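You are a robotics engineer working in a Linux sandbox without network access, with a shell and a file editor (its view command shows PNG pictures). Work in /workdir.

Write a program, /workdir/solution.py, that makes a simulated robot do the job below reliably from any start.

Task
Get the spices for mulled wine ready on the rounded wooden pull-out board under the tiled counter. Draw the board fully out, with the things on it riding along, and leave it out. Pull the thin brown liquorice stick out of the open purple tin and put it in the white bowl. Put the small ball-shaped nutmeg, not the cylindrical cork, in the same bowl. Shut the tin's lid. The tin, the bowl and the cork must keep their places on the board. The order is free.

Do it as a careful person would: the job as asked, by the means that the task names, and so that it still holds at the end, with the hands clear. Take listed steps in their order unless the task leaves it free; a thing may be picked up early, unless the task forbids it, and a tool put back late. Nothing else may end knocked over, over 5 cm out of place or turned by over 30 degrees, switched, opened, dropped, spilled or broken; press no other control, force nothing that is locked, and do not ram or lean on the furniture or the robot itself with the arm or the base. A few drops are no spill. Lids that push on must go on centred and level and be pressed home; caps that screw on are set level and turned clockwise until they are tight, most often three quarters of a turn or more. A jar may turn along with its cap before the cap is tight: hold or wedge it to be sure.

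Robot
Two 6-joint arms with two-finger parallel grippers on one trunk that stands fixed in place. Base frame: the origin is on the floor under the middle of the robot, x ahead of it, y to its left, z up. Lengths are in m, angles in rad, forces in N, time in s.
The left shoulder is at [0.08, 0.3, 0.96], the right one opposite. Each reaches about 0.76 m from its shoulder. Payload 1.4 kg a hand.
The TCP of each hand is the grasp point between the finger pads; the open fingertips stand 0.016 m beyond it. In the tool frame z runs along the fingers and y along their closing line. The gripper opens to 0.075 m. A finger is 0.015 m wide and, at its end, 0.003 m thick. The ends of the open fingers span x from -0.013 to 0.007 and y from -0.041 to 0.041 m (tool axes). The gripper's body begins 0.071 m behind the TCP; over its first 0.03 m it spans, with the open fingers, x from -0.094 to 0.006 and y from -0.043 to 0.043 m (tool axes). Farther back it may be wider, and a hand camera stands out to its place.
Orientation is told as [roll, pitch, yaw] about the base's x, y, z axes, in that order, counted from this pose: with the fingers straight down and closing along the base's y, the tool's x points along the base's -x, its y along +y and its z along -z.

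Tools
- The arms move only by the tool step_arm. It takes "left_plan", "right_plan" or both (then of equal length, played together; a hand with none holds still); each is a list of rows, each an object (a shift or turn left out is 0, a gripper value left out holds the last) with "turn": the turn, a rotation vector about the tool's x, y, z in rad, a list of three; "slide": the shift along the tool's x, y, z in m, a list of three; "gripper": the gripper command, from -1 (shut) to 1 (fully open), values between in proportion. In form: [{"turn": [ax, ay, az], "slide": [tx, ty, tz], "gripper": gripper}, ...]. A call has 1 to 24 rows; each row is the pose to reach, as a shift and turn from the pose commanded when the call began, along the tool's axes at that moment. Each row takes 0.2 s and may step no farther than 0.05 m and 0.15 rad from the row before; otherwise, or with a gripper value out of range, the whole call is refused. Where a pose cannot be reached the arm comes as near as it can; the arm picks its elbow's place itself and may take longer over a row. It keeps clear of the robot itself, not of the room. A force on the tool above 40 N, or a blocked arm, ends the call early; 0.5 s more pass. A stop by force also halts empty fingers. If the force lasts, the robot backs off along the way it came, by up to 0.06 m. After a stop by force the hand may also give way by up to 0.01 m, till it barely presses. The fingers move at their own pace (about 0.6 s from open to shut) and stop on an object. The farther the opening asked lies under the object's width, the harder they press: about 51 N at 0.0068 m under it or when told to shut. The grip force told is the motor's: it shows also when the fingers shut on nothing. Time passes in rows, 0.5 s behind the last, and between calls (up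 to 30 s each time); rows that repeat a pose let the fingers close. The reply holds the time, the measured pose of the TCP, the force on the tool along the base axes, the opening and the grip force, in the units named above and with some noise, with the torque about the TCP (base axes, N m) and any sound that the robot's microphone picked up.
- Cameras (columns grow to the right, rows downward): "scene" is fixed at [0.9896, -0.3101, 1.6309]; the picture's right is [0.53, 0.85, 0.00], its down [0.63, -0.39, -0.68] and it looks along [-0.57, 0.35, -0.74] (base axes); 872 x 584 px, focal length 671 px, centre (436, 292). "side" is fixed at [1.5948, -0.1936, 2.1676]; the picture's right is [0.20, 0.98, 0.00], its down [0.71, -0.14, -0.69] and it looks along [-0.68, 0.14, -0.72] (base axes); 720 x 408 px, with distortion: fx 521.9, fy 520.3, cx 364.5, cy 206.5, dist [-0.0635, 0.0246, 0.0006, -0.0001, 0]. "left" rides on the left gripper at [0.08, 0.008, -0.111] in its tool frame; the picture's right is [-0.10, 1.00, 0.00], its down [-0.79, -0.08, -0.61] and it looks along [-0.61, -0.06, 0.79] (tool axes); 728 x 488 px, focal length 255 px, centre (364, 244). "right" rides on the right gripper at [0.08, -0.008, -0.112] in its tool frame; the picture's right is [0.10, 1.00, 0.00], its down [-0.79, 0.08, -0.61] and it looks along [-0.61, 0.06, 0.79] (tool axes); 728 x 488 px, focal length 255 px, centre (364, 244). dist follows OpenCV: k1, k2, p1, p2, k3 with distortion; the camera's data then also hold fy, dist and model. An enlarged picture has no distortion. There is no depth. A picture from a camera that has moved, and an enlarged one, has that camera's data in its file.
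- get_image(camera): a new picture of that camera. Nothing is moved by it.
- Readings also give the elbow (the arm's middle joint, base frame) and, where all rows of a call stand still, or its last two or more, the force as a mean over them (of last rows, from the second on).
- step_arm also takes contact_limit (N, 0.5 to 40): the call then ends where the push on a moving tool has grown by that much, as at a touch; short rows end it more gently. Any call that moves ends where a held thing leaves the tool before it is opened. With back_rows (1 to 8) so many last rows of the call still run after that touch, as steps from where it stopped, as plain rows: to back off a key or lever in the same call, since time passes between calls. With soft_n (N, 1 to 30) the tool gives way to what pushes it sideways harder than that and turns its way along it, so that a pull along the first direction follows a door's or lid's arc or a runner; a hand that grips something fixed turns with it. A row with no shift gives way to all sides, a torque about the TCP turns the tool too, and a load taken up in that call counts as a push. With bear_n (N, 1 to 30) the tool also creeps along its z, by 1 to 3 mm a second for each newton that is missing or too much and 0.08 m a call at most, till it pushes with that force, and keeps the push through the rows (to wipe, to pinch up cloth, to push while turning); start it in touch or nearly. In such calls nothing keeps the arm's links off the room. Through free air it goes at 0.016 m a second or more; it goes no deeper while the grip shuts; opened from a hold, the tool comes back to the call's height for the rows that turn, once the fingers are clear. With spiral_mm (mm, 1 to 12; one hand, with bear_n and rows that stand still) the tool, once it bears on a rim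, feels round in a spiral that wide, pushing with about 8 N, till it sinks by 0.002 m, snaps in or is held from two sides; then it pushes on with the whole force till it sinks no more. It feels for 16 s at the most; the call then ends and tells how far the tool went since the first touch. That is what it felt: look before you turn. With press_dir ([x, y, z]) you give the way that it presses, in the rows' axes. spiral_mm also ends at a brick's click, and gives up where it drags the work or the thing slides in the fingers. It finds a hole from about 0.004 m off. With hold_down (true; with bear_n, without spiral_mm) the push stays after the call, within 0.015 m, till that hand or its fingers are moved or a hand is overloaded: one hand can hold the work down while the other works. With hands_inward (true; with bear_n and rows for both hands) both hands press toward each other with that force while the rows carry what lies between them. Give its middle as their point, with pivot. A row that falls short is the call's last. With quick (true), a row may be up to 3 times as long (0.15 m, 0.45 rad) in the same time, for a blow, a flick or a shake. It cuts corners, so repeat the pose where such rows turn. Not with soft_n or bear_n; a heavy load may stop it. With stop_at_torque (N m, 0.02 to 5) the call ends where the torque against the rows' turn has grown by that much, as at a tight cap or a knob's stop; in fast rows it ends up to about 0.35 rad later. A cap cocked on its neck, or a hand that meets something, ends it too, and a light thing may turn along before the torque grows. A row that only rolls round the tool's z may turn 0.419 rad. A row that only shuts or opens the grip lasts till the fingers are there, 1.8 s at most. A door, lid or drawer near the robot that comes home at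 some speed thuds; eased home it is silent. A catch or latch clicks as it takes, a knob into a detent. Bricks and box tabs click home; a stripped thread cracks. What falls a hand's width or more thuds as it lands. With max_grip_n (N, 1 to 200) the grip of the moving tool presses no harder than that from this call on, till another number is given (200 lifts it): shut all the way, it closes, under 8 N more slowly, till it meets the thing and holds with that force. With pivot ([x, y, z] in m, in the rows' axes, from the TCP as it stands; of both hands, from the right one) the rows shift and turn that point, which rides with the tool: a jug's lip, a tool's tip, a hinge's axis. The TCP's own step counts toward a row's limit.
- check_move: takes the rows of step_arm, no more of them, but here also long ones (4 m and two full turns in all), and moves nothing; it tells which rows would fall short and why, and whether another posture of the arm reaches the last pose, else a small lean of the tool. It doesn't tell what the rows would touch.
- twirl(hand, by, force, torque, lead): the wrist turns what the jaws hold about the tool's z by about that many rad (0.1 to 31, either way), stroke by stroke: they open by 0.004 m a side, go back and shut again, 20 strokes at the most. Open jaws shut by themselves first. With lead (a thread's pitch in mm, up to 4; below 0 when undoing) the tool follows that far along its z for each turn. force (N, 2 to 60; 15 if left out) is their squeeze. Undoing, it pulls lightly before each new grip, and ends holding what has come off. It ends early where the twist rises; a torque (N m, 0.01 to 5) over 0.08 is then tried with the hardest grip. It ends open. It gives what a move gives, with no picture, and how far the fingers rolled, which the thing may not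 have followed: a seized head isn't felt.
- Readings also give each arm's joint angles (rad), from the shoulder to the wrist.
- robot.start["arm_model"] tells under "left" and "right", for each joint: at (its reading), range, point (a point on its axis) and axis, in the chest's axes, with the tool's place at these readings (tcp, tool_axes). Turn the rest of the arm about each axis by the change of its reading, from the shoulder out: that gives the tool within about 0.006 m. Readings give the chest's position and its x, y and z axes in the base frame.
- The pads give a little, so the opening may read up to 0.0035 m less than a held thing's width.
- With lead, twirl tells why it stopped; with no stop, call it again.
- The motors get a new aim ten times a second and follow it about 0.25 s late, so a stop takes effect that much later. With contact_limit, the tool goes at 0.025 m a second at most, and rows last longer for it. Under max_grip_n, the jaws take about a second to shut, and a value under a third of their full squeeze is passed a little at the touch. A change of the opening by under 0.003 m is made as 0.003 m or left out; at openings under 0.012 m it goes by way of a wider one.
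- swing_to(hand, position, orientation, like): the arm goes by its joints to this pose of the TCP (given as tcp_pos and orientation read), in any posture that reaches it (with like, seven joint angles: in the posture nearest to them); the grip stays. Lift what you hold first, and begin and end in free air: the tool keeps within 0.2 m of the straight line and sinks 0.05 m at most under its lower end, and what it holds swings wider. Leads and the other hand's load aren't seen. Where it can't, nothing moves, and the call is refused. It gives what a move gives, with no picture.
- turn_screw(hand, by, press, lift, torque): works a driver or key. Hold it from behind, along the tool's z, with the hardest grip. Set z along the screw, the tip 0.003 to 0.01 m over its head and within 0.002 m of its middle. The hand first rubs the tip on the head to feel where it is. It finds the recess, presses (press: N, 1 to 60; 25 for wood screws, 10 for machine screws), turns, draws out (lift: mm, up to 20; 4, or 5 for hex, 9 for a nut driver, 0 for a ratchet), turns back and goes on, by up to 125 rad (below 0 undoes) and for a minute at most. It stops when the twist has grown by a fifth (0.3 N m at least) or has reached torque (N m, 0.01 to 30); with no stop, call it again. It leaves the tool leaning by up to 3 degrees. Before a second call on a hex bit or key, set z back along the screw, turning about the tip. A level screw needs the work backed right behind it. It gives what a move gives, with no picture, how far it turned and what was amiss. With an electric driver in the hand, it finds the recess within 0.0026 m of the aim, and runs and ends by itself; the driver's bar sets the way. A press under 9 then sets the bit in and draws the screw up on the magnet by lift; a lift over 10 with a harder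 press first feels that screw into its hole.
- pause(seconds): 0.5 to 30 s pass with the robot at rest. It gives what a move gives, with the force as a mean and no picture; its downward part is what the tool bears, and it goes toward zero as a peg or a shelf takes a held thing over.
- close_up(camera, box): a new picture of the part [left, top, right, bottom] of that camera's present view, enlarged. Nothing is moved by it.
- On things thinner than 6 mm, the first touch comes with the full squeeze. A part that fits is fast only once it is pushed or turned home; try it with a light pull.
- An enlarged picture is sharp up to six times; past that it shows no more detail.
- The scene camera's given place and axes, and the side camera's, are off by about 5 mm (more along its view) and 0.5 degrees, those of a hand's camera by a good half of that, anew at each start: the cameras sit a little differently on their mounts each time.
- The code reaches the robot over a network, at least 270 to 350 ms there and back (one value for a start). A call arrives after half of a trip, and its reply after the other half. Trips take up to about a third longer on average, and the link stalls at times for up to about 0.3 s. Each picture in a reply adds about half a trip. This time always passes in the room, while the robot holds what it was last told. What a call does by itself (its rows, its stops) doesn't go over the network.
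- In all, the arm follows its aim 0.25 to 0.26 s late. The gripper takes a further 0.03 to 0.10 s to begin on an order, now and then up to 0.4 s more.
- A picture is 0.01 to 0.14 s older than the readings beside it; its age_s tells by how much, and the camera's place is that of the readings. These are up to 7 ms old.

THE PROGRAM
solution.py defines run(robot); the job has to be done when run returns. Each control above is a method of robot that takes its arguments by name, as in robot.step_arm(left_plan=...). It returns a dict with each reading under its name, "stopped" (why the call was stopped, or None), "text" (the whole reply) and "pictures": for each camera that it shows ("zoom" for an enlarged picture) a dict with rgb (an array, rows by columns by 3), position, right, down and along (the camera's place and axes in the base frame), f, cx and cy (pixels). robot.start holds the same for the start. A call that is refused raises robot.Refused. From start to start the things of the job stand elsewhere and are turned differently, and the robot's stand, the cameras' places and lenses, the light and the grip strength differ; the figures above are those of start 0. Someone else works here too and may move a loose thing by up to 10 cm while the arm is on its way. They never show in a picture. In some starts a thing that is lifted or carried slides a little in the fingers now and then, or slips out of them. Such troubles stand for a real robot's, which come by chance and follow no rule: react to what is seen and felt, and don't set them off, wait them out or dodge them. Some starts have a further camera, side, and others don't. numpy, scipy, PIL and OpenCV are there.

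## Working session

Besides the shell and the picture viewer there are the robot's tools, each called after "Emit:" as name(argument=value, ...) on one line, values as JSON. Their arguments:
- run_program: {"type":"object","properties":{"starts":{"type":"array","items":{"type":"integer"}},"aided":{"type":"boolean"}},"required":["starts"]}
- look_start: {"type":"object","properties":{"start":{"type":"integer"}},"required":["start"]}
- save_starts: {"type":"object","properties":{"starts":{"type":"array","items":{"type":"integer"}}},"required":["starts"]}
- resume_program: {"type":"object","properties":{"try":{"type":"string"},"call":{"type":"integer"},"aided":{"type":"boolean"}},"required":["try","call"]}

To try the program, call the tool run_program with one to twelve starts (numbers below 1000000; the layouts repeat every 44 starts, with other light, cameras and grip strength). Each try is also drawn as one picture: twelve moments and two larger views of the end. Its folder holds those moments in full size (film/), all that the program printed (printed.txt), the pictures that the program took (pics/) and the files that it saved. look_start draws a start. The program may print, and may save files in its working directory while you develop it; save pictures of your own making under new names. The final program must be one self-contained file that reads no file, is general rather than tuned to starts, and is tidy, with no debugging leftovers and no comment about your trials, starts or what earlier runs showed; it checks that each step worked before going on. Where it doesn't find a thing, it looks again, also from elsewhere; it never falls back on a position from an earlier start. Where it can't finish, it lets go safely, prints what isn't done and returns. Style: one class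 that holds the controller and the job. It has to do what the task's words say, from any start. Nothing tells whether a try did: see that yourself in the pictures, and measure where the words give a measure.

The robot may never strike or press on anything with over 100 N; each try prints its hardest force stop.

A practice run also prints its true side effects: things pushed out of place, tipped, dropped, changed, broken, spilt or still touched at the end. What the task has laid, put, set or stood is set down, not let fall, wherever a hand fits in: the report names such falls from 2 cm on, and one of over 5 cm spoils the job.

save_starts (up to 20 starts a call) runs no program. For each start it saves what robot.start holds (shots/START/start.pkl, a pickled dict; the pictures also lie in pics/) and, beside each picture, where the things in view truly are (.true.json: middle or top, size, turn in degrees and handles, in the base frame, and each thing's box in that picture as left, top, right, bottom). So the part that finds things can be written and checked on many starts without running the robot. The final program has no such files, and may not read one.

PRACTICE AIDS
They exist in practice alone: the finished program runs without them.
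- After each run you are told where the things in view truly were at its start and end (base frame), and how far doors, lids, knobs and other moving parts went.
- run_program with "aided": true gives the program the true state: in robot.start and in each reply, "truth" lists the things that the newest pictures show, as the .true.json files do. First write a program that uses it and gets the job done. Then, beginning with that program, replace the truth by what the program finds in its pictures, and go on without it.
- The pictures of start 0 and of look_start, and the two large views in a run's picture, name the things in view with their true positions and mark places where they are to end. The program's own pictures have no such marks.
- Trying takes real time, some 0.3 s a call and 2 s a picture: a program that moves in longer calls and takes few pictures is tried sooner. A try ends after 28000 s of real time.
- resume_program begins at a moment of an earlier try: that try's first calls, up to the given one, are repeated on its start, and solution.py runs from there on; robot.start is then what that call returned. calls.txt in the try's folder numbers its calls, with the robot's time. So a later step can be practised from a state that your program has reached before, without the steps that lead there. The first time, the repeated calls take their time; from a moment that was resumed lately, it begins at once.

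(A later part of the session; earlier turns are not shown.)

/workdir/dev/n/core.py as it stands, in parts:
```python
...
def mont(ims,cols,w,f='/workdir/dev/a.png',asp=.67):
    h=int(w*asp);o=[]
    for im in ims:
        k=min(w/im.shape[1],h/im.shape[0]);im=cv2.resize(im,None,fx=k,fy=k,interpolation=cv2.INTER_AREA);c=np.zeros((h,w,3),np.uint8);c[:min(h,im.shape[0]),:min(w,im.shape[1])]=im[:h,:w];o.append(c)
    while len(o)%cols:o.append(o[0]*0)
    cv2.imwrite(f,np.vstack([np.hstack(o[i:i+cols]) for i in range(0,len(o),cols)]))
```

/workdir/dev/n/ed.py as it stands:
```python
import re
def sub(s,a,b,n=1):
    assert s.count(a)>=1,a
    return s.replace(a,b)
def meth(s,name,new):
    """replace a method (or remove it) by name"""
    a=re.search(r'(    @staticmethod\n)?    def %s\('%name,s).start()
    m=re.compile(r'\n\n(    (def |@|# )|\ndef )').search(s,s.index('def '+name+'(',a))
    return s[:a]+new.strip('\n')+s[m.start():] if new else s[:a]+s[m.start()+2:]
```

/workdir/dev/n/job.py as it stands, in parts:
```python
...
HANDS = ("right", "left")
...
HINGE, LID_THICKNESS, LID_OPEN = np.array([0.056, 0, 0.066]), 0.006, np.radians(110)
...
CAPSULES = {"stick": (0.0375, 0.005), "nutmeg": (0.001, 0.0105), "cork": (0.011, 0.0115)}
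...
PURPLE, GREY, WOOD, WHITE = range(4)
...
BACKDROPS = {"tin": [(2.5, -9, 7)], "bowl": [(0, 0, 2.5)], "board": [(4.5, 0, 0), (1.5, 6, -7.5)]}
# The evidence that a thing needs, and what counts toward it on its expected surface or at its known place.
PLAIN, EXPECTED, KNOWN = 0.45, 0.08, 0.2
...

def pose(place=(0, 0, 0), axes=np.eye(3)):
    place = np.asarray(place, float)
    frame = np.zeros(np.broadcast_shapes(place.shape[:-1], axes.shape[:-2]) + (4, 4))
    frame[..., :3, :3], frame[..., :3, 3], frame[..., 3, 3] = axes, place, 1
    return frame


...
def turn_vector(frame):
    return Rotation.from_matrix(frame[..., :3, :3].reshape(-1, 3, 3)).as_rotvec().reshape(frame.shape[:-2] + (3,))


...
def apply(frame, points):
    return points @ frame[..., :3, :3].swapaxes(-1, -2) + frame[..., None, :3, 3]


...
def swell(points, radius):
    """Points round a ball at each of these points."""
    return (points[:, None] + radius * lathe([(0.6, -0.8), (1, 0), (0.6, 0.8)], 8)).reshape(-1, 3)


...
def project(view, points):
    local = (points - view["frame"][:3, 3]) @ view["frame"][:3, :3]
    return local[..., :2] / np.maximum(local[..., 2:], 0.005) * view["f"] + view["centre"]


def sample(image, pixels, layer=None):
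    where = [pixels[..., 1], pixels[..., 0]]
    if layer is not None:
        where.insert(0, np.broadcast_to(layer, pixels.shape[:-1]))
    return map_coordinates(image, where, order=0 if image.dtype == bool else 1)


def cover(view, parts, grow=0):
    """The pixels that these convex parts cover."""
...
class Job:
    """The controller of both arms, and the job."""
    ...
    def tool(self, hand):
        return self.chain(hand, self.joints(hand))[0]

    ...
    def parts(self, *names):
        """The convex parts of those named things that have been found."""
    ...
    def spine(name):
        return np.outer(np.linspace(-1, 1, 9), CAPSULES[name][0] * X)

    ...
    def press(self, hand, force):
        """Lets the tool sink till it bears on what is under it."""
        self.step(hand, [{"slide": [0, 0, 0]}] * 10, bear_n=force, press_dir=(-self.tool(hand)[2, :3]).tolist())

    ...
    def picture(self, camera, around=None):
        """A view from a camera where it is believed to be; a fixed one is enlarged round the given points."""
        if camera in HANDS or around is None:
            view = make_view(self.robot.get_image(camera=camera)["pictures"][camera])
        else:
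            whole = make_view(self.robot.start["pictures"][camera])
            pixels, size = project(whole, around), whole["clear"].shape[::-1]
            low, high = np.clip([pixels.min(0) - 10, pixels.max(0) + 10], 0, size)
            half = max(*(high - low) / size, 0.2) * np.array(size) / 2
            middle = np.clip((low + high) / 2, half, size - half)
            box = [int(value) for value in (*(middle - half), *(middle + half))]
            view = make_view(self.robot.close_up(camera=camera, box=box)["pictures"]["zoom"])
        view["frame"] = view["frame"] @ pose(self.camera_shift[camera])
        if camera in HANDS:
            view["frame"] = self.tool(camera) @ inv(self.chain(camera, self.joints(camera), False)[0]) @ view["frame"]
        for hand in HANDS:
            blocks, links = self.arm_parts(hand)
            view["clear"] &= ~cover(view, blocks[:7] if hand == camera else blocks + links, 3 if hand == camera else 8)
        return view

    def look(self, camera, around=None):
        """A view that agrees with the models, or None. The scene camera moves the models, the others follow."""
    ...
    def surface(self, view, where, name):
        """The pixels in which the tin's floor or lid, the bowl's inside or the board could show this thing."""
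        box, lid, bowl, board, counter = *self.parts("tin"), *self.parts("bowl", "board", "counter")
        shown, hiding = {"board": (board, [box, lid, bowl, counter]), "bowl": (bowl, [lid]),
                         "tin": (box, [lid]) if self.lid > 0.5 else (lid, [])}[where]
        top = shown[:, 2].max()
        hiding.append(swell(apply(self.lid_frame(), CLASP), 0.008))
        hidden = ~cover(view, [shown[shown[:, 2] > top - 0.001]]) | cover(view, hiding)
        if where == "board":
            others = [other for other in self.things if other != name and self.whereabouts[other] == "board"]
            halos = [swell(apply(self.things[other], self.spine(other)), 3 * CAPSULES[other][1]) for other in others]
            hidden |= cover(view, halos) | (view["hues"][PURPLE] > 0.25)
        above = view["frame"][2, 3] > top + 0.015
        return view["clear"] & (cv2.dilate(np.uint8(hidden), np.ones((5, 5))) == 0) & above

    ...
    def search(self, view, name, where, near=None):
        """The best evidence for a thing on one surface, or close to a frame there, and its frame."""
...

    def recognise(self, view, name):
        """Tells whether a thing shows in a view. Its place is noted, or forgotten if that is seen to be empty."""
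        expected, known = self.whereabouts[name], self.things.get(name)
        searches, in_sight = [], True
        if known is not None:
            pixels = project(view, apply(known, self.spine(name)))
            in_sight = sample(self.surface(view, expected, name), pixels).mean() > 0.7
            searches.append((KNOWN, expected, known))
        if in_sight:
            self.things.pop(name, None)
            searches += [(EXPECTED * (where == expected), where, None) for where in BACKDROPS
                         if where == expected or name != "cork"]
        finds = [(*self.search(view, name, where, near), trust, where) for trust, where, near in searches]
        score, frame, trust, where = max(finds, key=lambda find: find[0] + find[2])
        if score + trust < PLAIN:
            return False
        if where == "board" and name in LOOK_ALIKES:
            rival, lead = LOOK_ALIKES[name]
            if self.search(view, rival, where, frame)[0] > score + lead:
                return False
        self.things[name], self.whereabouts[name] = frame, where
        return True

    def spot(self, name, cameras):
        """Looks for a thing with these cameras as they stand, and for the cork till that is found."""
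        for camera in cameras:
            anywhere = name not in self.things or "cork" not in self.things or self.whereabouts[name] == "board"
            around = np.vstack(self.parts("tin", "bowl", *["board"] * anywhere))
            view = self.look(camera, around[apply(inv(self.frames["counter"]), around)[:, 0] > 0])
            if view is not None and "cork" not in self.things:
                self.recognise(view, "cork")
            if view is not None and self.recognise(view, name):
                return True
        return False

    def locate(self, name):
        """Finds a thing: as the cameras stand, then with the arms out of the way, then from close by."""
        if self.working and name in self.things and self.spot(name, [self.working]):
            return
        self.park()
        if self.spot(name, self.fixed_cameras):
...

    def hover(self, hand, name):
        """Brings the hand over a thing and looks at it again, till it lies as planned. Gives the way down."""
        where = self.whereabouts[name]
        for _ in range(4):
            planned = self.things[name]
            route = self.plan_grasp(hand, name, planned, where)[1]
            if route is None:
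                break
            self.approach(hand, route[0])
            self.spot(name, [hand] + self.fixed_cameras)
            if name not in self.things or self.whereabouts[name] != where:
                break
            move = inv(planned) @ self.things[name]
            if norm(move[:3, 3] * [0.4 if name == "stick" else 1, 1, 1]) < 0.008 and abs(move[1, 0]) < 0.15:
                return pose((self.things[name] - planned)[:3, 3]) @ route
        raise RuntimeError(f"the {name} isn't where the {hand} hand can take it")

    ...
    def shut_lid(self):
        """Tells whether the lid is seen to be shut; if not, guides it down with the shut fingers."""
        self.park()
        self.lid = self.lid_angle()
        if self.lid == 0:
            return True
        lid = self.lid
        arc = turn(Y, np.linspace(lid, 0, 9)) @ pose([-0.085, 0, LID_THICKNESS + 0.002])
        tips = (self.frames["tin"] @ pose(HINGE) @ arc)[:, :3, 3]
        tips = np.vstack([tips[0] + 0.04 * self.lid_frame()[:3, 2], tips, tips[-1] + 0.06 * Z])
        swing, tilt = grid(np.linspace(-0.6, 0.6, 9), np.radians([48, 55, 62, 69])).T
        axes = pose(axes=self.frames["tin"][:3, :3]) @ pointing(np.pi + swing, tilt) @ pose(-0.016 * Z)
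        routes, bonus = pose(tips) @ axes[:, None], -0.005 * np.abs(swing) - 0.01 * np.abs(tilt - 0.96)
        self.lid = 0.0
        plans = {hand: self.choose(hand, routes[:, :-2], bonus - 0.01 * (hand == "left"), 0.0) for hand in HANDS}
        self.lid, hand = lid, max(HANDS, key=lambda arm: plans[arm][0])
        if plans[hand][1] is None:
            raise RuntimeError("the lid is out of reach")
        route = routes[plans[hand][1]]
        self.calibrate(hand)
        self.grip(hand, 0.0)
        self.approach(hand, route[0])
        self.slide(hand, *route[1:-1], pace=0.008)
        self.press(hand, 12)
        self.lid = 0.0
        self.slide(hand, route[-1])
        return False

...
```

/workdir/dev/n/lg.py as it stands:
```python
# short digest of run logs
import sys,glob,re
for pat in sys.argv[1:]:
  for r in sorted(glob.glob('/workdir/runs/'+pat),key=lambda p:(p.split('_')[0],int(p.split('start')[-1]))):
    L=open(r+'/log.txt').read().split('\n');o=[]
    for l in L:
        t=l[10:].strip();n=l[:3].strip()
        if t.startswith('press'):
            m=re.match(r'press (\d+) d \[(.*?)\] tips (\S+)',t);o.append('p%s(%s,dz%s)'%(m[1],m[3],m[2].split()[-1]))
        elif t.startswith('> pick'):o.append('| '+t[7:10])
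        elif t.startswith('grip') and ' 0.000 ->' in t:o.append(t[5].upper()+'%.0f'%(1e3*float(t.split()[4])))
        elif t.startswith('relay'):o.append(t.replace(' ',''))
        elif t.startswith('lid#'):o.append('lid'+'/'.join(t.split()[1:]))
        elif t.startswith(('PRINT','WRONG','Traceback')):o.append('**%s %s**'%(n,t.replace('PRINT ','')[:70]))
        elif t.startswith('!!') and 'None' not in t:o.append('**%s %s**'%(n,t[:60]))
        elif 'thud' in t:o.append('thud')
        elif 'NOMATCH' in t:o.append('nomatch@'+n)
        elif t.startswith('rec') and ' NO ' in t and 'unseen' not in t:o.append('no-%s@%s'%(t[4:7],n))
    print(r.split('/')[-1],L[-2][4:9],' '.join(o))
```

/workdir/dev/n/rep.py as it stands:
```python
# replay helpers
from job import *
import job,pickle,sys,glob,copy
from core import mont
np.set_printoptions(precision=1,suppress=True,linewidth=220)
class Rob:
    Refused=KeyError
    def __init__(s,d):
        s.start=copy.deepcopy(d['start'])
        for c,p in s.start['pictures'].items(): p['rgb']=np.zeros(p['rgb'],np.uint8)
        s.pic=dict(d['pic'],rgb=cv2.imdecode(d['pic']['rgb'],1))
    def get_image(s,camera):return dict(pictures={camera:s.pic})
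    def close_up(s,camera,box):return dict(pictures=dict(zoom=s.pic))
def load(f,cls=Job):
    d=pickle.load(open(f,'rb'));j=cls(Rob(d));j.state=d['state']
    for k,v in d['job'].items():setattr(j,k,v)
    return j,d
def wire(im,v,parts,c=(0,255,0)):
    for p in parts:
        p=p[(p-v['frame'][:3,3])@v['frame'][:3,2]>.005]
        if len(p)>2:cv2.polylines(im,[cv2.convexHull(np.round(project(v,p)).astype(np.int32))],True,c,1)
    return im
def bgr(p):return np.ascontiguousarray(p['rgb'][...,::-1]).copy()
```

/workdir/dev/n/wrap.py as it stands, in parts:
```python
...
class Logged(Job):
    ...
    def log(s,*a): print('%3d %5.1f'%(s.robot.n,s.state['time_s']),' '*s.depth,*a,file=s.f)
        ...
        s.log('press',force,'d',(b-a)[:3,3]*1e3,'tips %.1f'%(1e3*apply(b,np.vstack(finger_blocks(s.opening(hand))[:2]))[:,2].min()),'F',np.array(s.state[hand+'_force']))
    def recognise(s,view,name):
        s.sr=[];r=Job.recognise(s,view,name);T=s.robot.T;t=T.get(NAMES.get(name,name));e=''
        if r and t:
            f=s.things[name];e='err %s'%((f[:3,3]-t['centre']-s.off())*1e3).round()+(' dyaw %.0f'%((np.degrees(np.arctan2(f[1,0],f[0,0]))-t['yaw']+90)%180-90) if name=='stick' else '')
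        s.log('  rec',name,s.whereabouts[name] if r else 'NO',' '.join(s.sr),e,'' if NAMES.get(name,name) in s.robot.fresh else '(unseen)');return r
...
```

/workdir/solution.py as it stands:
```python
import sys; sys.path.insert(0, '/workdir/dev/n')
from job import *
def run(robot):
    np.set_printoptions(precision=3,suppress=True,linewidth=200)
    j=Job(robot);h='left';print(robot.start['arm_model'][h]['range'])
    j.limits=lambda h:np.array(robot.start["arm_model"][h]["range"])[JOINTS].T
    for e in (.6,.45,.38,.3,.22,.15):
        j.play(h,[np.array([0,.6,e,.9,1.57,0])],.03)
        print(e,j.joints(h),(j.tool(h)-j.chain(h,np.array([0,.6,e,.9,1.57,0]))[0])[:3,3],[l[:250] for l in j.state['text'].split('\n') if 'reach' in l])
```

View /workdir/dev/a.png

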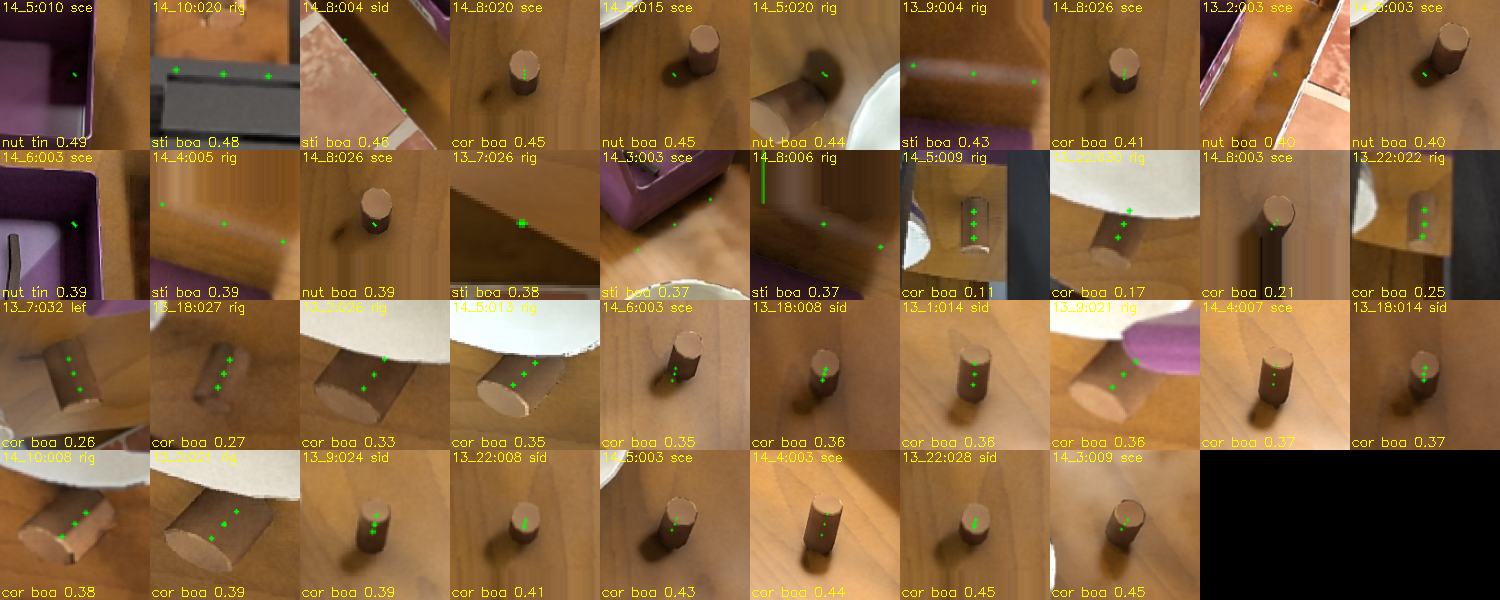

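```bash
cd /workdir/dev/n; cat > e4.py <<'E'
from ed import *
import re
s=open('job.py').read()
a=s.index('# The evidence that a thing needs');b=s.index('\n\n\ndef pose')
s=s[:a]+'''# The evidence that a thing needs on each surface, and how much less will do where it is known to lie.
NEEDED = {"stick": {"tin": 0.35, "bowl": 0.3, "board": 0.48}, "nutmeg": {"tin": 0.52, "bowl": 0.3, "board": 0.45},
          "cork": {"board": 0.35}}
KNOWN = 0.13'''+s[b:]
s=sub(s,'''        if where == "board":
            others = [other for other in self.things if other != name and self.whereabouts[other] == "board"]
            halos = [swell(apply(self.things[other], self.spine(other)), 3 * CAPSULES[other][1]) for other in others]
            hidden |= cover(view, halos) | (view["hues"][PURPLE] > 0.25)
''','''        for other, frame in self.things.items():
            if other != name and self.whereabouts[other] == where:
                halo = CAPSULES[other][1] * (3.5 if where == "board" else 1.3)
                hidden |= cover(view, [swell(apply(frame, self.spine(other)), halo)])
        if where == "board":
            hidden |= view["hues"][PURPLE] > 0.25
''')
s=meth(s,'recognise','''
    def recognise(self, view, name):
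        """Tells whether a thing shows in a view. Its place is noted, or forgotten if that is seen to be empty."""
        known, searches, in_sight = self.things.get(name), [], True
        if known is not None:
            pixels = project(view, apply(known, self.spine(name)))
            in_sight = sample(self.surface(view, self.whereabouts[name], name), pixels).mean() > 0.7
            searches.append((self.whereabouts[name], known))
        if in_sight:
            self.things.pop(name, None)
            searches += [(where, None) for where in NEEDED[name]]
        finds = []
        for where, near in searches:
            score, frame = self.search(view, name, where, near)
            margin = score - NEEDED[name][where] + KNOWN * (near is not None)
            if margin > 0 and not (name == "nutmeg" and where == "board" and self.like_cork(view, frame, score)):
                finds.append((margin, frame, where))
        if finds:
            _, self.things[name], self.whereabouts[name] = max(finds, key=lambda find: find[0])
        return bool(finds)

    def like_cork(self, view, frame, score):
        """Whether the cork's outline fits there almost as well as a ball's with this score."""
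        return self.search(view, "cork", "board", frame)[0] > score - 0.1
''')
s=meth(s,'spot','''
    def spot(self, name, cameras):
        """Looks for a thing with these cameras as they stand, and for the cork till that is found.

        From the fixed cameras' height the cork can look like a ball, so they seek the nutmeg only beside it.
        """
        for camera in cameras:
            anywhere = name not in self.things or "cork" not in self.things or self.whereabouts[name] == "board"
            around = np.vstack(self.parts("tin", "bowl", *["board"] * anywhere))
            view = self.look(camera, around[apply(inv(self.frames["counter"]), around)[:, 0] > 0])
            if view is None:
                continue
            cork_known = "cork" in self.things or self.recognise(view, "cork")
            if (cork_known or name == "stick" or camera in HANDS) and self.recognise(view, name):
                return True
        return False
''')
open('job.py','w').write(s)
E
python3 e4.py; cat > s5.py <<'E'
from rep import *
ims=[]
for a in sys.argv[2:]:
    r,k=a.split(':');j,d=load('/workdir/runs/%s/v%03d.pkl'%(r,int(k)))
    im=bgr(j.robot.pic);v=j.look(d['camera'],d['around']);m=~j.surface(v,'board','stick')
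    im[m]=(im[m]*.6+np.array([90,40,0])).astype(np.uint8);ims.append(im)
c=int(sys.argv[1]);mont(ims,c,min(728,1500//c))
E
python3 s5.py 2 014_start10:20 014_start5:20
```

```text
(no output)
```

View /workdir/dev/a.png

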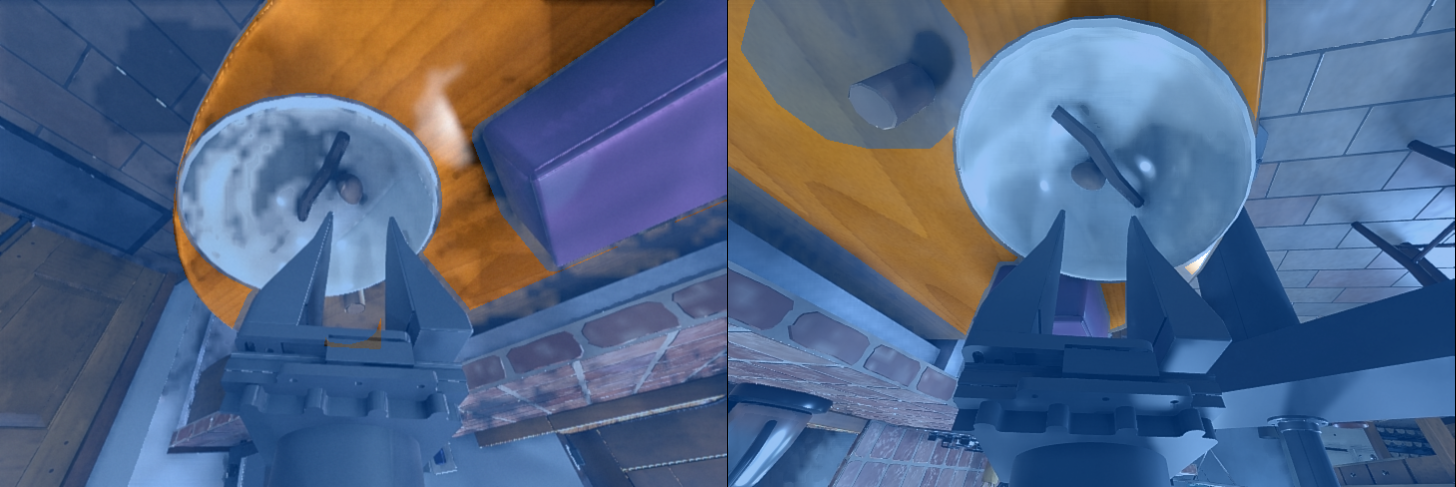

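```bash
cd /workdir/dev/n; cat > e5.py <<'E'
from ed import *
s=open('job.py').read()
s=sub(s,'''            view["clear"] &= ~cover(view, blocks[:7] if hand == camera else blocks + links, 3 if hand == camera else 8)
''','''            own = [*blocks[:4], np.vstack(blocks[4:7])]
            view["clear"] &= ~(cover(view, own, 3) if hand == camera else cover(view, blocks + links, 8))
''')
s=sub(s,"self.press(hand, 12)","self.press(hand, 9)")
s=sub(s,"pose([-0.085, 0, LID_THICKNESS + 0.002])","pose([-0.08, 0, LID_THICKNESS + 0.002])")
open('job.py','w').write(s)
w=open('wrap.py').read()
w=sub(w,"    def hover","    def hover") if 'def hover' in w else w
w=sub(w,'''    def recognise(s,view,name):
        s.sr=[]''','''    def hover(s,hand,name):
        s.route=Job.hover(s,hand,name);return s.route
    def check_hold(s,hand):
        if getattr(s,'route',None) is not None:
            s.log('grasp miss',(inv(s.route[3])@s.tool(hand))[:3,3]*1e3,np.degrees(turn_vector(inv(s.route[3])@s.tool(hand))));s.route=None
        Job.check_hold(s,hand)
    def recognise(s,view,name):
        s.sr=[]''')
open('wrap.py','w').write(w)
E
python3 e5.py; python3 -c "import wrap"; cd /workdir; printf "import sys; sys.path.insert(0, '/workdir/dev/n')\nfrom wrap import run_assisted as run\n" > solution.py; export OMP_NUM_THREADS=1 OPENBLAS_NUM_THREADS=1; cd dev/n; (python3 t2.py 3 18 > o1.txt 2>&1 &  python3 t2.py 21 31 > o2.txt 2>&1; wait); cat o1.txt o2.txt | cut -c1-130
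```

```text
Done.
3 pull v0.03 | L stick m6 tilt34 | carry[gap 34 zmax 149 edge 39] | ->board m11 | lid R | R nutmeg m12 tilt22 | carry[gap 35 zmax 
Done.
18 pull v0.03 | L stick m-7 tilt50 | carry[gap 33 zmax 133 edge 36] | ->board m14 | lid R | R nutmeg m11 tilt28 | carry[gap 35 zma
Done.
21 pull v0.03 | L stick m4 tilt34 | carry[gap 34 zmax 141 edge 56] | ->board m18 | lid R | R nutmeg m12 tilt22 | carry[gap 35 zmax
Done.
31 pull v0.03 | L stick m-10 tilt46 | carry[gap 34 zmax 135 edge 39] | ->board m16 | lid R | R nutmeg m12 tilt22 | carry[gap 35 zm
```

Emit:
run_program(starts=[3,4,6,8,11,12,13,14], aided=true)

```text
start 3: the program ran to its end; ended at 275 s after 157 calls; force stops 0; side effects: none; picture: runs/016_start3/film.png
truly, at the start (base frame, m): pull-out board middle [0.905, 0.179, 0.786], slid to 0.05 (shut 0.0, open 0.2); liquorice root middle [0.704, 0.138, 0.809], turned -45.0 degrees; soup bowl middle [0.77, -0.084, 0.83], turned 51.0 degrees; nutmeg middle [0.646, 0.064, 0.809], turned -57.0 degrees; sweet tin lid middle [0.652, 0.087, 0.918], turned to 110.0 degrees (shut 0.0, open 110.0); sweet tin middle [0.707, 0.141, 0.832], turned 135.0 degrees
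truly, at the end (base frame, m): pull-out board middle [0.799, 0.073, 0.786], slid to 0.1999 (shut 0.0, open 0.2); liquorice root middle [0.662, -0.194, 0.816], turned -127.0 degrees; soup bowl middle [0.664, -0.19, 0.83], turned 51.0 degrees; nutmeg middle [0.655, -0.176, 0.813], turned -91.0 degrees; sweet tin lid middle [0.604, 0.035, 0.868], turned to -0.0 degrees (shut 0.0, open 110.0)
truly, parts that move: pull-out board slides from 0 (shut) to 200 (open) mm: 50 at the start, 21.8 to 200 on the way, 199.9 at the end; sweet tin lid turns from 0 (shut) to 110 (open) degrees: 110 at the start, -0 to 110 on the way, -0 at the end; spark button slides from 0 (shut) to 4 (open) mm: -0 at the start, -0 to -0 on the way, -0 at the end
Done.

start 4: the program ran to its end; ended at 250 s after 141 calls; force stops 0; side effects: none; picture: runs/016_start4/film.png
truly, at the start (base frame, m): pull-out board middle [0.834, 0.179, 0.786], slid to 0.05 (shut 0.0, open 0.2); liquorice root middle [0.658, 0.071, 0.809], turned -45.0 degrees; soup bowl middle [0.697, -0.088, 0.83], turned -45.0 degrees; nutmeg middle [0.525, 0.083, 0.809], turned 130.0 degrees; sweet tin lid middle [0.606, 0.019, 0.918], turned to 110.0 degrees (shut 0.0, open 110.0); sweet tin middle [0.661, 0.074, 0.832], turned 135.0 degrees
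truly, at the end (base frame, m): pull-out board middle [0.728, 0.073, 0.786], slid to 0.1999 (shut 0.0, open 0.2); liquorice root middle [0.596, -0.208, 0.819], turned -132.0 degrees; soup bowl middle [0.59, -0.194, 0.83], turned -45.0 degrees; nutmeg middle [0.584, -0.19, 0.813], turned 122.0 degrees; sweet tin lid middle [0.556, -0.031, 0.868], turned to -0.0 degrees (shut 0.0, open 110.0); spark button middle [0.226, 0.841, 0.916], slid to -0.0 (shut 0.0, open 0.004)
truly, parts that move: pull-out board slides from 0 (shut) to 200 (open) mm: 50 at the start, 50 to 200 on the way, 199.9 at the end; sweet tin lid turns from 0 (shut) to 110 (open) degrees: 110 at the start, -0 to 110 on the way, -0 at the end; spark button slides from 0 (shut) to 4 (open) mm: -0 at the start, -0 to -0 on the way, -0 at the end
Done.

start 6: the program ran to its end; ended at 253 s after 150 calls; force stops 0; side effects: none; picture: runs/016_start6/film.png
truly, at the start (base frame, m): pull-out board middle [0.834, 0.179, 0.786], slid to 0.05 (shut 0.0, open 0.2); liquorice root middle [0.663, 0.065, 0.809], turned -45.0 degrees; soup bowl middle [0.702, -0.094, 0.83], turned -45.0 degrees; nutmeg middle [0.613, -0.006, 0.809], turned -123.0 degrees; sweet tin lid middle [0.612, 0.014, 0.918], turned to 110.0 degrees (shut 0.0, open 110.0); sweet tin middle [0.667, 0.069, 0.832], turned 135.0 degrees
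truly, at the end (base frame, m): pull-out board middle [0.728, 0.073, 0.786], slid to 0.2 (shut 0.0, open 0.2); liquorice root middle [0.6, -0.205, 0.818], turned -138.0 degrees; soup bowl middle [0.596, -0.2, 0.83], turned -45.0 degrees; nutmeg middle [0.589, -0.192, 0.813], turned -141.0 degrees; sweet tin lid middle [0.562, -0.037, 0.868], turned to -0.0 degrees (shut 0.0, open 110.0); spark button middle [0.226, 0.841, 0.916], slid to -0.0 (shut 0.0, open 0.004)
truly, parts that move: pull-out board slides from 0 (shut) to 200 (open) mm: 50 at the start, 50 to 200 on the way, 200 at the end; sweet tin lid turns from 0 (shut) to 110 (open) degrees: 110 at the start, -0 to 110 on the way, -0 at the end; spark button slides from 0 (shut) to 4 (open) mm: -0 at the start, -0 to -0 on the way, -0 at the end
Done.

start 8: the program ran to its end; ended at 256 s after 149 calls; force stops 0; side effects: none; picture: runs/016_start8/film.png
truly, at the start (base frame, m): pull-out board middle [0.799, 0.215, 0.786], slid to 0.05 (shut 0.0, open 0.2); liquorice root middle [0.635, 0.093, 0.809], turned -45.0 degrees; soup bowl middle [0.674, -0.066, 0.83], turned -45.0 degrees; nutmeg middle [0.498, 0.1, 0.809], turned -132.0 degrees; sweet tin lid middle [0.584, 0.042, 0.918], turned to 110.0 degrees (shut 0.0, open 110.0); sweet tin middle [0.639, 0.097, 0.832], turned 135.0 degrees
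truly, at the end (base frame, m): pull-out board middle [0.693, 0.109, 0.786], slid to 0.1999 (shut 0.0, open 0.2); liquorice root middle [0.579, -0.163, 0.819], turned -26.0 degrees; soup bowl middle [0.568, -0.172, 0.83], turned -45.0 degrees; nutmeg middle [0.567, -0.177, 0.813], turned -139.0 degrees; sweet tin lid middle [0.535, -0.008, 0.868], turned to -0.0 degrees (shut 0.0, open 110.0)
truly, parts that move: pull-out board slides from 0 (shut) to 200 (open) mm: 50 at the start, 50 to 200 on the way, 199.9 at the end; sweet tin lid turns from 0 (shut) to 110 (open) degrees: 110 at the start, -0 to 110 on the way, -0 at the end
Done.

start 11: the program ran to its end; ended at 285 s after 166 calls; force stops 4, the hardest at 40 N; side effects: none; picture: runs/016_start11/film.png
truly, at the start (base frame, m): pull-out board middle [0.763, 0.179, 0.786], slid to 0.05 (shut 0.0, open 0.2); liquorice root middle [0.566, 0.091, 0.809], turned -45.0 degrees; soup bowl middle [0.605, -0.068, 0.83], turned -45.0 degrees; nutmeg middle [0.476, 0.043, 0.809], turned 128.0 degrees; sweet tin lid middle [0.515, 0.04, 0.918], turned to 110.0 degrees (shut 0.0, open 110.0); sweet tin middle [0.57, 0.095, 0.832], turned 135.0 degrees; cork middle [0.761, -0.068, 0.821], turned -45.0 degrees
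truly, at the end (base frame, m): pull-out board middle [0.657, 0.073, 0.786], slid to 0.1999 (shut 0.0, open 0.2); liquorice root middle [0.492, -0.176, 0.818], turned -120.0 degrees; soup bowl middle [0.499, -0.174, 0.83], turned -45.0 degrees; nutmeg middle [0.519, -0.193, 0.813], turned -153.0 degrees; sweet tin lid middle [0.466, -0.01, 0.868], turned to -0.0 degrees (shut 0.0, open 110.0); spark button middle [0.156, 0.841, 0.916], slid to -0.0 (shut 0.0, open 0.004)
truly, parts that move: pull-out board slides from 0 (shut) to 200 (open) mm: 50 at the start, 50 to 200 on the way, 199.9 at the end; sweet tin lid turns from 0 (shut) to 110 (open) degrees: 110 at the start, -0 to 110 on the way, -0 at the end; spark button slides from 0 (shut) to 4 (open) mm: -0 at the start, -0 to -0 on the way, -0 at the end
the right arm was stopped: stopped in row 19 (right hand): the force on the tool passed its limit at 40 N (the readings are from after the stop); the commanded pose is now the measured one
the right arm was stopped: stopped in row 1 (right hand): the force on the tool passed its limit at 40 N (the readings are from after the stop); the commanded pose is now the measured one
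Done.

start 12: the program ran to its end; ended at 313 s after 174 calls; force stops 0; side effects: none; picture: runs/016_start12/film.png
truly, at the start (base frame, m): pull-out board middle [0.834, 0.179, 0.786], slid to 0.05 (shut 0.0, open 0.2); liquorice root middle [0.556, 0.173, 0.809], turned -45.0 degrees; soup bowl middle [0.626, -0.039, 0.83], turned 73.0 degrees; nutmeg middle [0.498, 0.079, 0.809], turned 158.0 degrees; sweet tin lid middle [0.504, 0.121, 0.918], turned to 110.0 degrees (shut 0.0, open 110.0); sweet tin middle [0.559, 0.176, 0.832], turned 135.0 degrees
truly, at the end (base frame, m): pull-out board middle [0.728, 0.073, 0.786], slid to 0.1999 (shut 0.0, open 0.2); liquorice root middle [0.528, -0.133, 0.819], turned -12.0 degrees; soup bowl middle [0.52, -0.145, 0.83], turned 73.0 degrees; nutmeg middle [0.518, -0.145, 0.813], turned 153.0 degrees; sweet tin lid middle [0.458, 0.071, 0.868], turned to -0.0 degrees (shut 0.0, open 110.0); spark button middle [0.226, 0.841, 0.916], slid to -0.0 (shut 0.0, open 0.004); sweet tin middle [0.458, 0.071, 0.832], turned 135.0 degrees
truly, parts that move: pull-out board slides from 0 (shut) to 200 (open) mm: 50 at the start, 50 to 200 on the way, 199.9 at the end; sweet tin lid turns from 0 (shut) to 110 (open) degrees: 110 at the start, -0 to 110 on the way, -0 at the end; spark button slides from 0 (shut) to 4 (open) mm: -0 at the start, -0 to -0 on the way, -0 at the end
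Done.

start 13: the program ran to its end; ended at 279 s after 163 calls; force stops 0; side effects: none; picture: runs/016_start13/film.png
truly, at the start (base frame, m): pull-out board middle [0.834, 0.179, 0.786], slid to 0.05 (shut 0.0, open 0.2); liquorice root middle [0.648, 0.08, 0.809], turned -45.0 degrees; soup bowl middle [0.708, -0.094, 0.83], turned 141.0 degrees; nutmeg middle [0.584, 0.026, 0.809], turned -57.0 degrees; sweet tin lid middle [0.597, 0.029, 0.918], turned to 110.0 degrees (shut 0.0, open 110.0); sweet tin middle [0.652, 0.083, 0.832], turned 135.0 degrees
truly, at the end (base frame, m): pull-out board middle [0.728, 0.073, 0.786], slid to 0.2 (shut 0.0, open 0.2); liquorice root middle [0.609, -0.208, 0.816], turned -168.0 degrees; soup bowl middle [0.602, -0.2, 0.83], turned 141.0 degrees; nutmeg middle [0.602, -0.182, 0.813], turned -74.0 degrees; sweet tin lid middle [0.546, -0.022, 0.868], turned to -0.0 degrees (shut 0.0, open 110.0); spark button middle [0.226, 0.841, 0.916], slid to -0.0 (shut 0.0, open 0.004)
truly, parts that move: pull-out board slides from 0 (shut) to 200 (open) mm: 50 at the start, 50 to 200 on the way, 200 at the end; sweet tin lid turns from 0 (shut) to 110 (open) degrees: 110 at the start, -0 to 110 on the way, -0 at the end; spark button slides from 0 (shut) to 4 (open) mm: -0 at the start, -0 to -0 on the way, -0 at the end
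Done.

start 14: the program ran to its end; ended at 258 s after 148 calls; force stops 0; side effects: none; picture: runs/016_start14/film.png
truly, at the start (base frame, m): pull-out board middle [0.834, 0.179, 0.786], slid to 0.05 (shut 0.0, open 0.2); liquorice root middle [0.634, 0.095, 0.809], turned -45.0 degrees; soup bowl middle [0.672, -0.064, 0.83], turned -45.0 degrees; nutmeg middle [0.527, 0.044, 0.809], turned -103.0 degrees; sweet tin lid middle [0.582, 0.043, 0.918], turned to 110.0 degrees (shut 0.0, open 110.0); sweet tin middle [0.637, 0.098, 0.832], turned 135.0 degrees
truly, at the end (base frame, m): pull-out board middle [0.728, 0.073, 0.786], slid to 0.1999 (shut 0.0, open 0.2); liquorice root middle [0.558, -0.179, 0.818], turned -77.0 degrees; soup bowl middle [0.566, -0.17, 0.83], turned -45.0 degrees; nutmeg middle [0.57, -0.17, 0.814], turned -91.0 degrees; sweet tin lid middle [0.532, -0.007, 0.868], turned to -0.0 degrees (shut 0.0, open 110.0); spark button middle [0.226, 0.841, 0.916], slid to -0.0 (shut 0.0, open 0.004)
truly, parts that move: pull-out board slides from 0 (shut) to 200 (open) mm: 50 at the start, 49.9 to 200 on the way, 199.9 at the end; sweet tin lid turns from 0 (shut) to 110 (open) degrees: 110 at the start, -0 to 110 on the way, -0 at the end; spark button slides from 0 (shut) to 4 (open) mm: -0 at the start, -0 to -0 on the way, -0 at the end
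Done.
```

```bash
cd /workdir/dev/n; wc -l job.py; ls; python3 lg.py '016_*' | head -300
```

```text
1088 job.py
__pycache__
cache
core.py
dims.py
e.py
e1.py
e2.py
e3.py
e4.py
e5.py
ed.py
ev.pkl
ev.py
ev2.py
ev3.py
ev4.py
ev5.py
fg.py
fg2.py
fg3.py
hq.pkl
hq.py
hq.txt
hq2.py
job.py
job_v0.py
job_v1.py
lg.py
o1.txt
o2.txt
prep.py
rep.py
s1.py
s2.py
s3.py
s4.py
s5.py
sh.py
sh2.py
t1.py
t1b.py
t2.py
t3.py
t4.py
t5.py
t6.py
t7.py
t8.py
t9.py
var.py
wrap.py
016_start3 271.1 R0 R31 | sti p2(804.1,dz-5.) L9 relay13 lid110/110.0 R0 thud p9(869.0,dz-2.6) lid0/-0.0 | nut p2(794.6,dz-13.7) R23 no-sti@121 | sti p2(796.9,dz-9.3) R9 lid0/-0.0 **157 Done.**
016_start4 246.0 R31 | sti p2(802.5,dz-11.5) L9 relay19 lid110/110.0 R0 thud p9(868.3,dz-17.9) lid0/-0.0 | nut p2(795.5,dz-9.7) R22 no-sti@105 | sti p2(796.9,dz-12.) R9 lid0/-0.0 **141 Done.**
016_start6 249.2 no-nut@5 no-nut@6 R30 | sti p2(802.5,dz-23.7) L9 relay19 lid110/110.0 R0 thud p9(868.1,dz-2.) lid0/-0.0 | nut p2(797.0,dz-10.4) R18 nomatch@114 no-sti@115 | sti p2(798.4,dz-10.2) R9 lid0/-0.0 **150 Done.**
016_start8 252.1 R30 | sti p2(806.1,dz-10.9) L9 relay18 nomatch@74 lid110/110.0 R0 thud p9(873.7,dz-2.9) lid0/-0.0 | nut p2(802.0,dz-2.7) R21 no-sti@113 | sti nomatch@122 p2(801.3,dz-5.4) R9 lid0/-0.0 **149 Done.**
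016_start11 276.8 no-nut@5 **15 !! right stopped in row 19 (right hand): the force on the to** **15 the right arm was stopped: stopped in row 19 (right hand): the force o** **16 !! right stopped in row 1 (right hand): the force on the too** **22 !! right stopped in row 1 (right hand): the force on the too** **22 the right arm was stopped: stopped in row 1 (right hand): the force on** **32 !! right stopped in row 1 (right hand): the force on the too** R28 R28 | sti p2(803.8,dz-10.1) R9 lid110/110.0 R0 thud p9(869.9,dz-3.3) lid0/-0.0 | nut p2(799.5,dz-10.6) R23 lid0/-0.0 **166 Done.**
016_start12 308.6 R28 | sti p2(800.3,dz-20.6) L9 relay-1 lid110/108.6 R0 thud p9(870.6,dz-2.2) lid0/-0.0 | nut p2(795.8,dz-14.8) R24 no-sti@114 | sti p2(797.4,dz-7.3) L9 relay10 | sti p2(797.6,dz-10.7) R9 lid0/-0.0 **174 Done.**
016_start13 273.9 R30 no-sti@40 no-sti@41 no-sti@44 no-sti@47 no-sti@51 no-sti@56 no-sti@60 | sti p2(804.9,dz-13.8) L9 relay17 lid110/110.0 R0 p9(875.0,dz-1.) lid0/-0.0 | nut p2(798.6,dz-9.1) R23 no-sti@126 no-sti@128 | sti p2(800.2,dz-4.8) R9 lid0/-0.0 **163 Done.**
016_start14 254.3 R28 | sti p2(807.2,dz-1.7) L9 relay17 lid110/110.0 R0 thud p9(870.4,dz-6.) lid0/-0.0 | nut p2(800.7,dz-6.8) R18 no-sti@116 no-sti@118 no-sti@119 | sti p2(801.4,dz-6.4) R9 lid0/-0.0 **148 Done.**
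```

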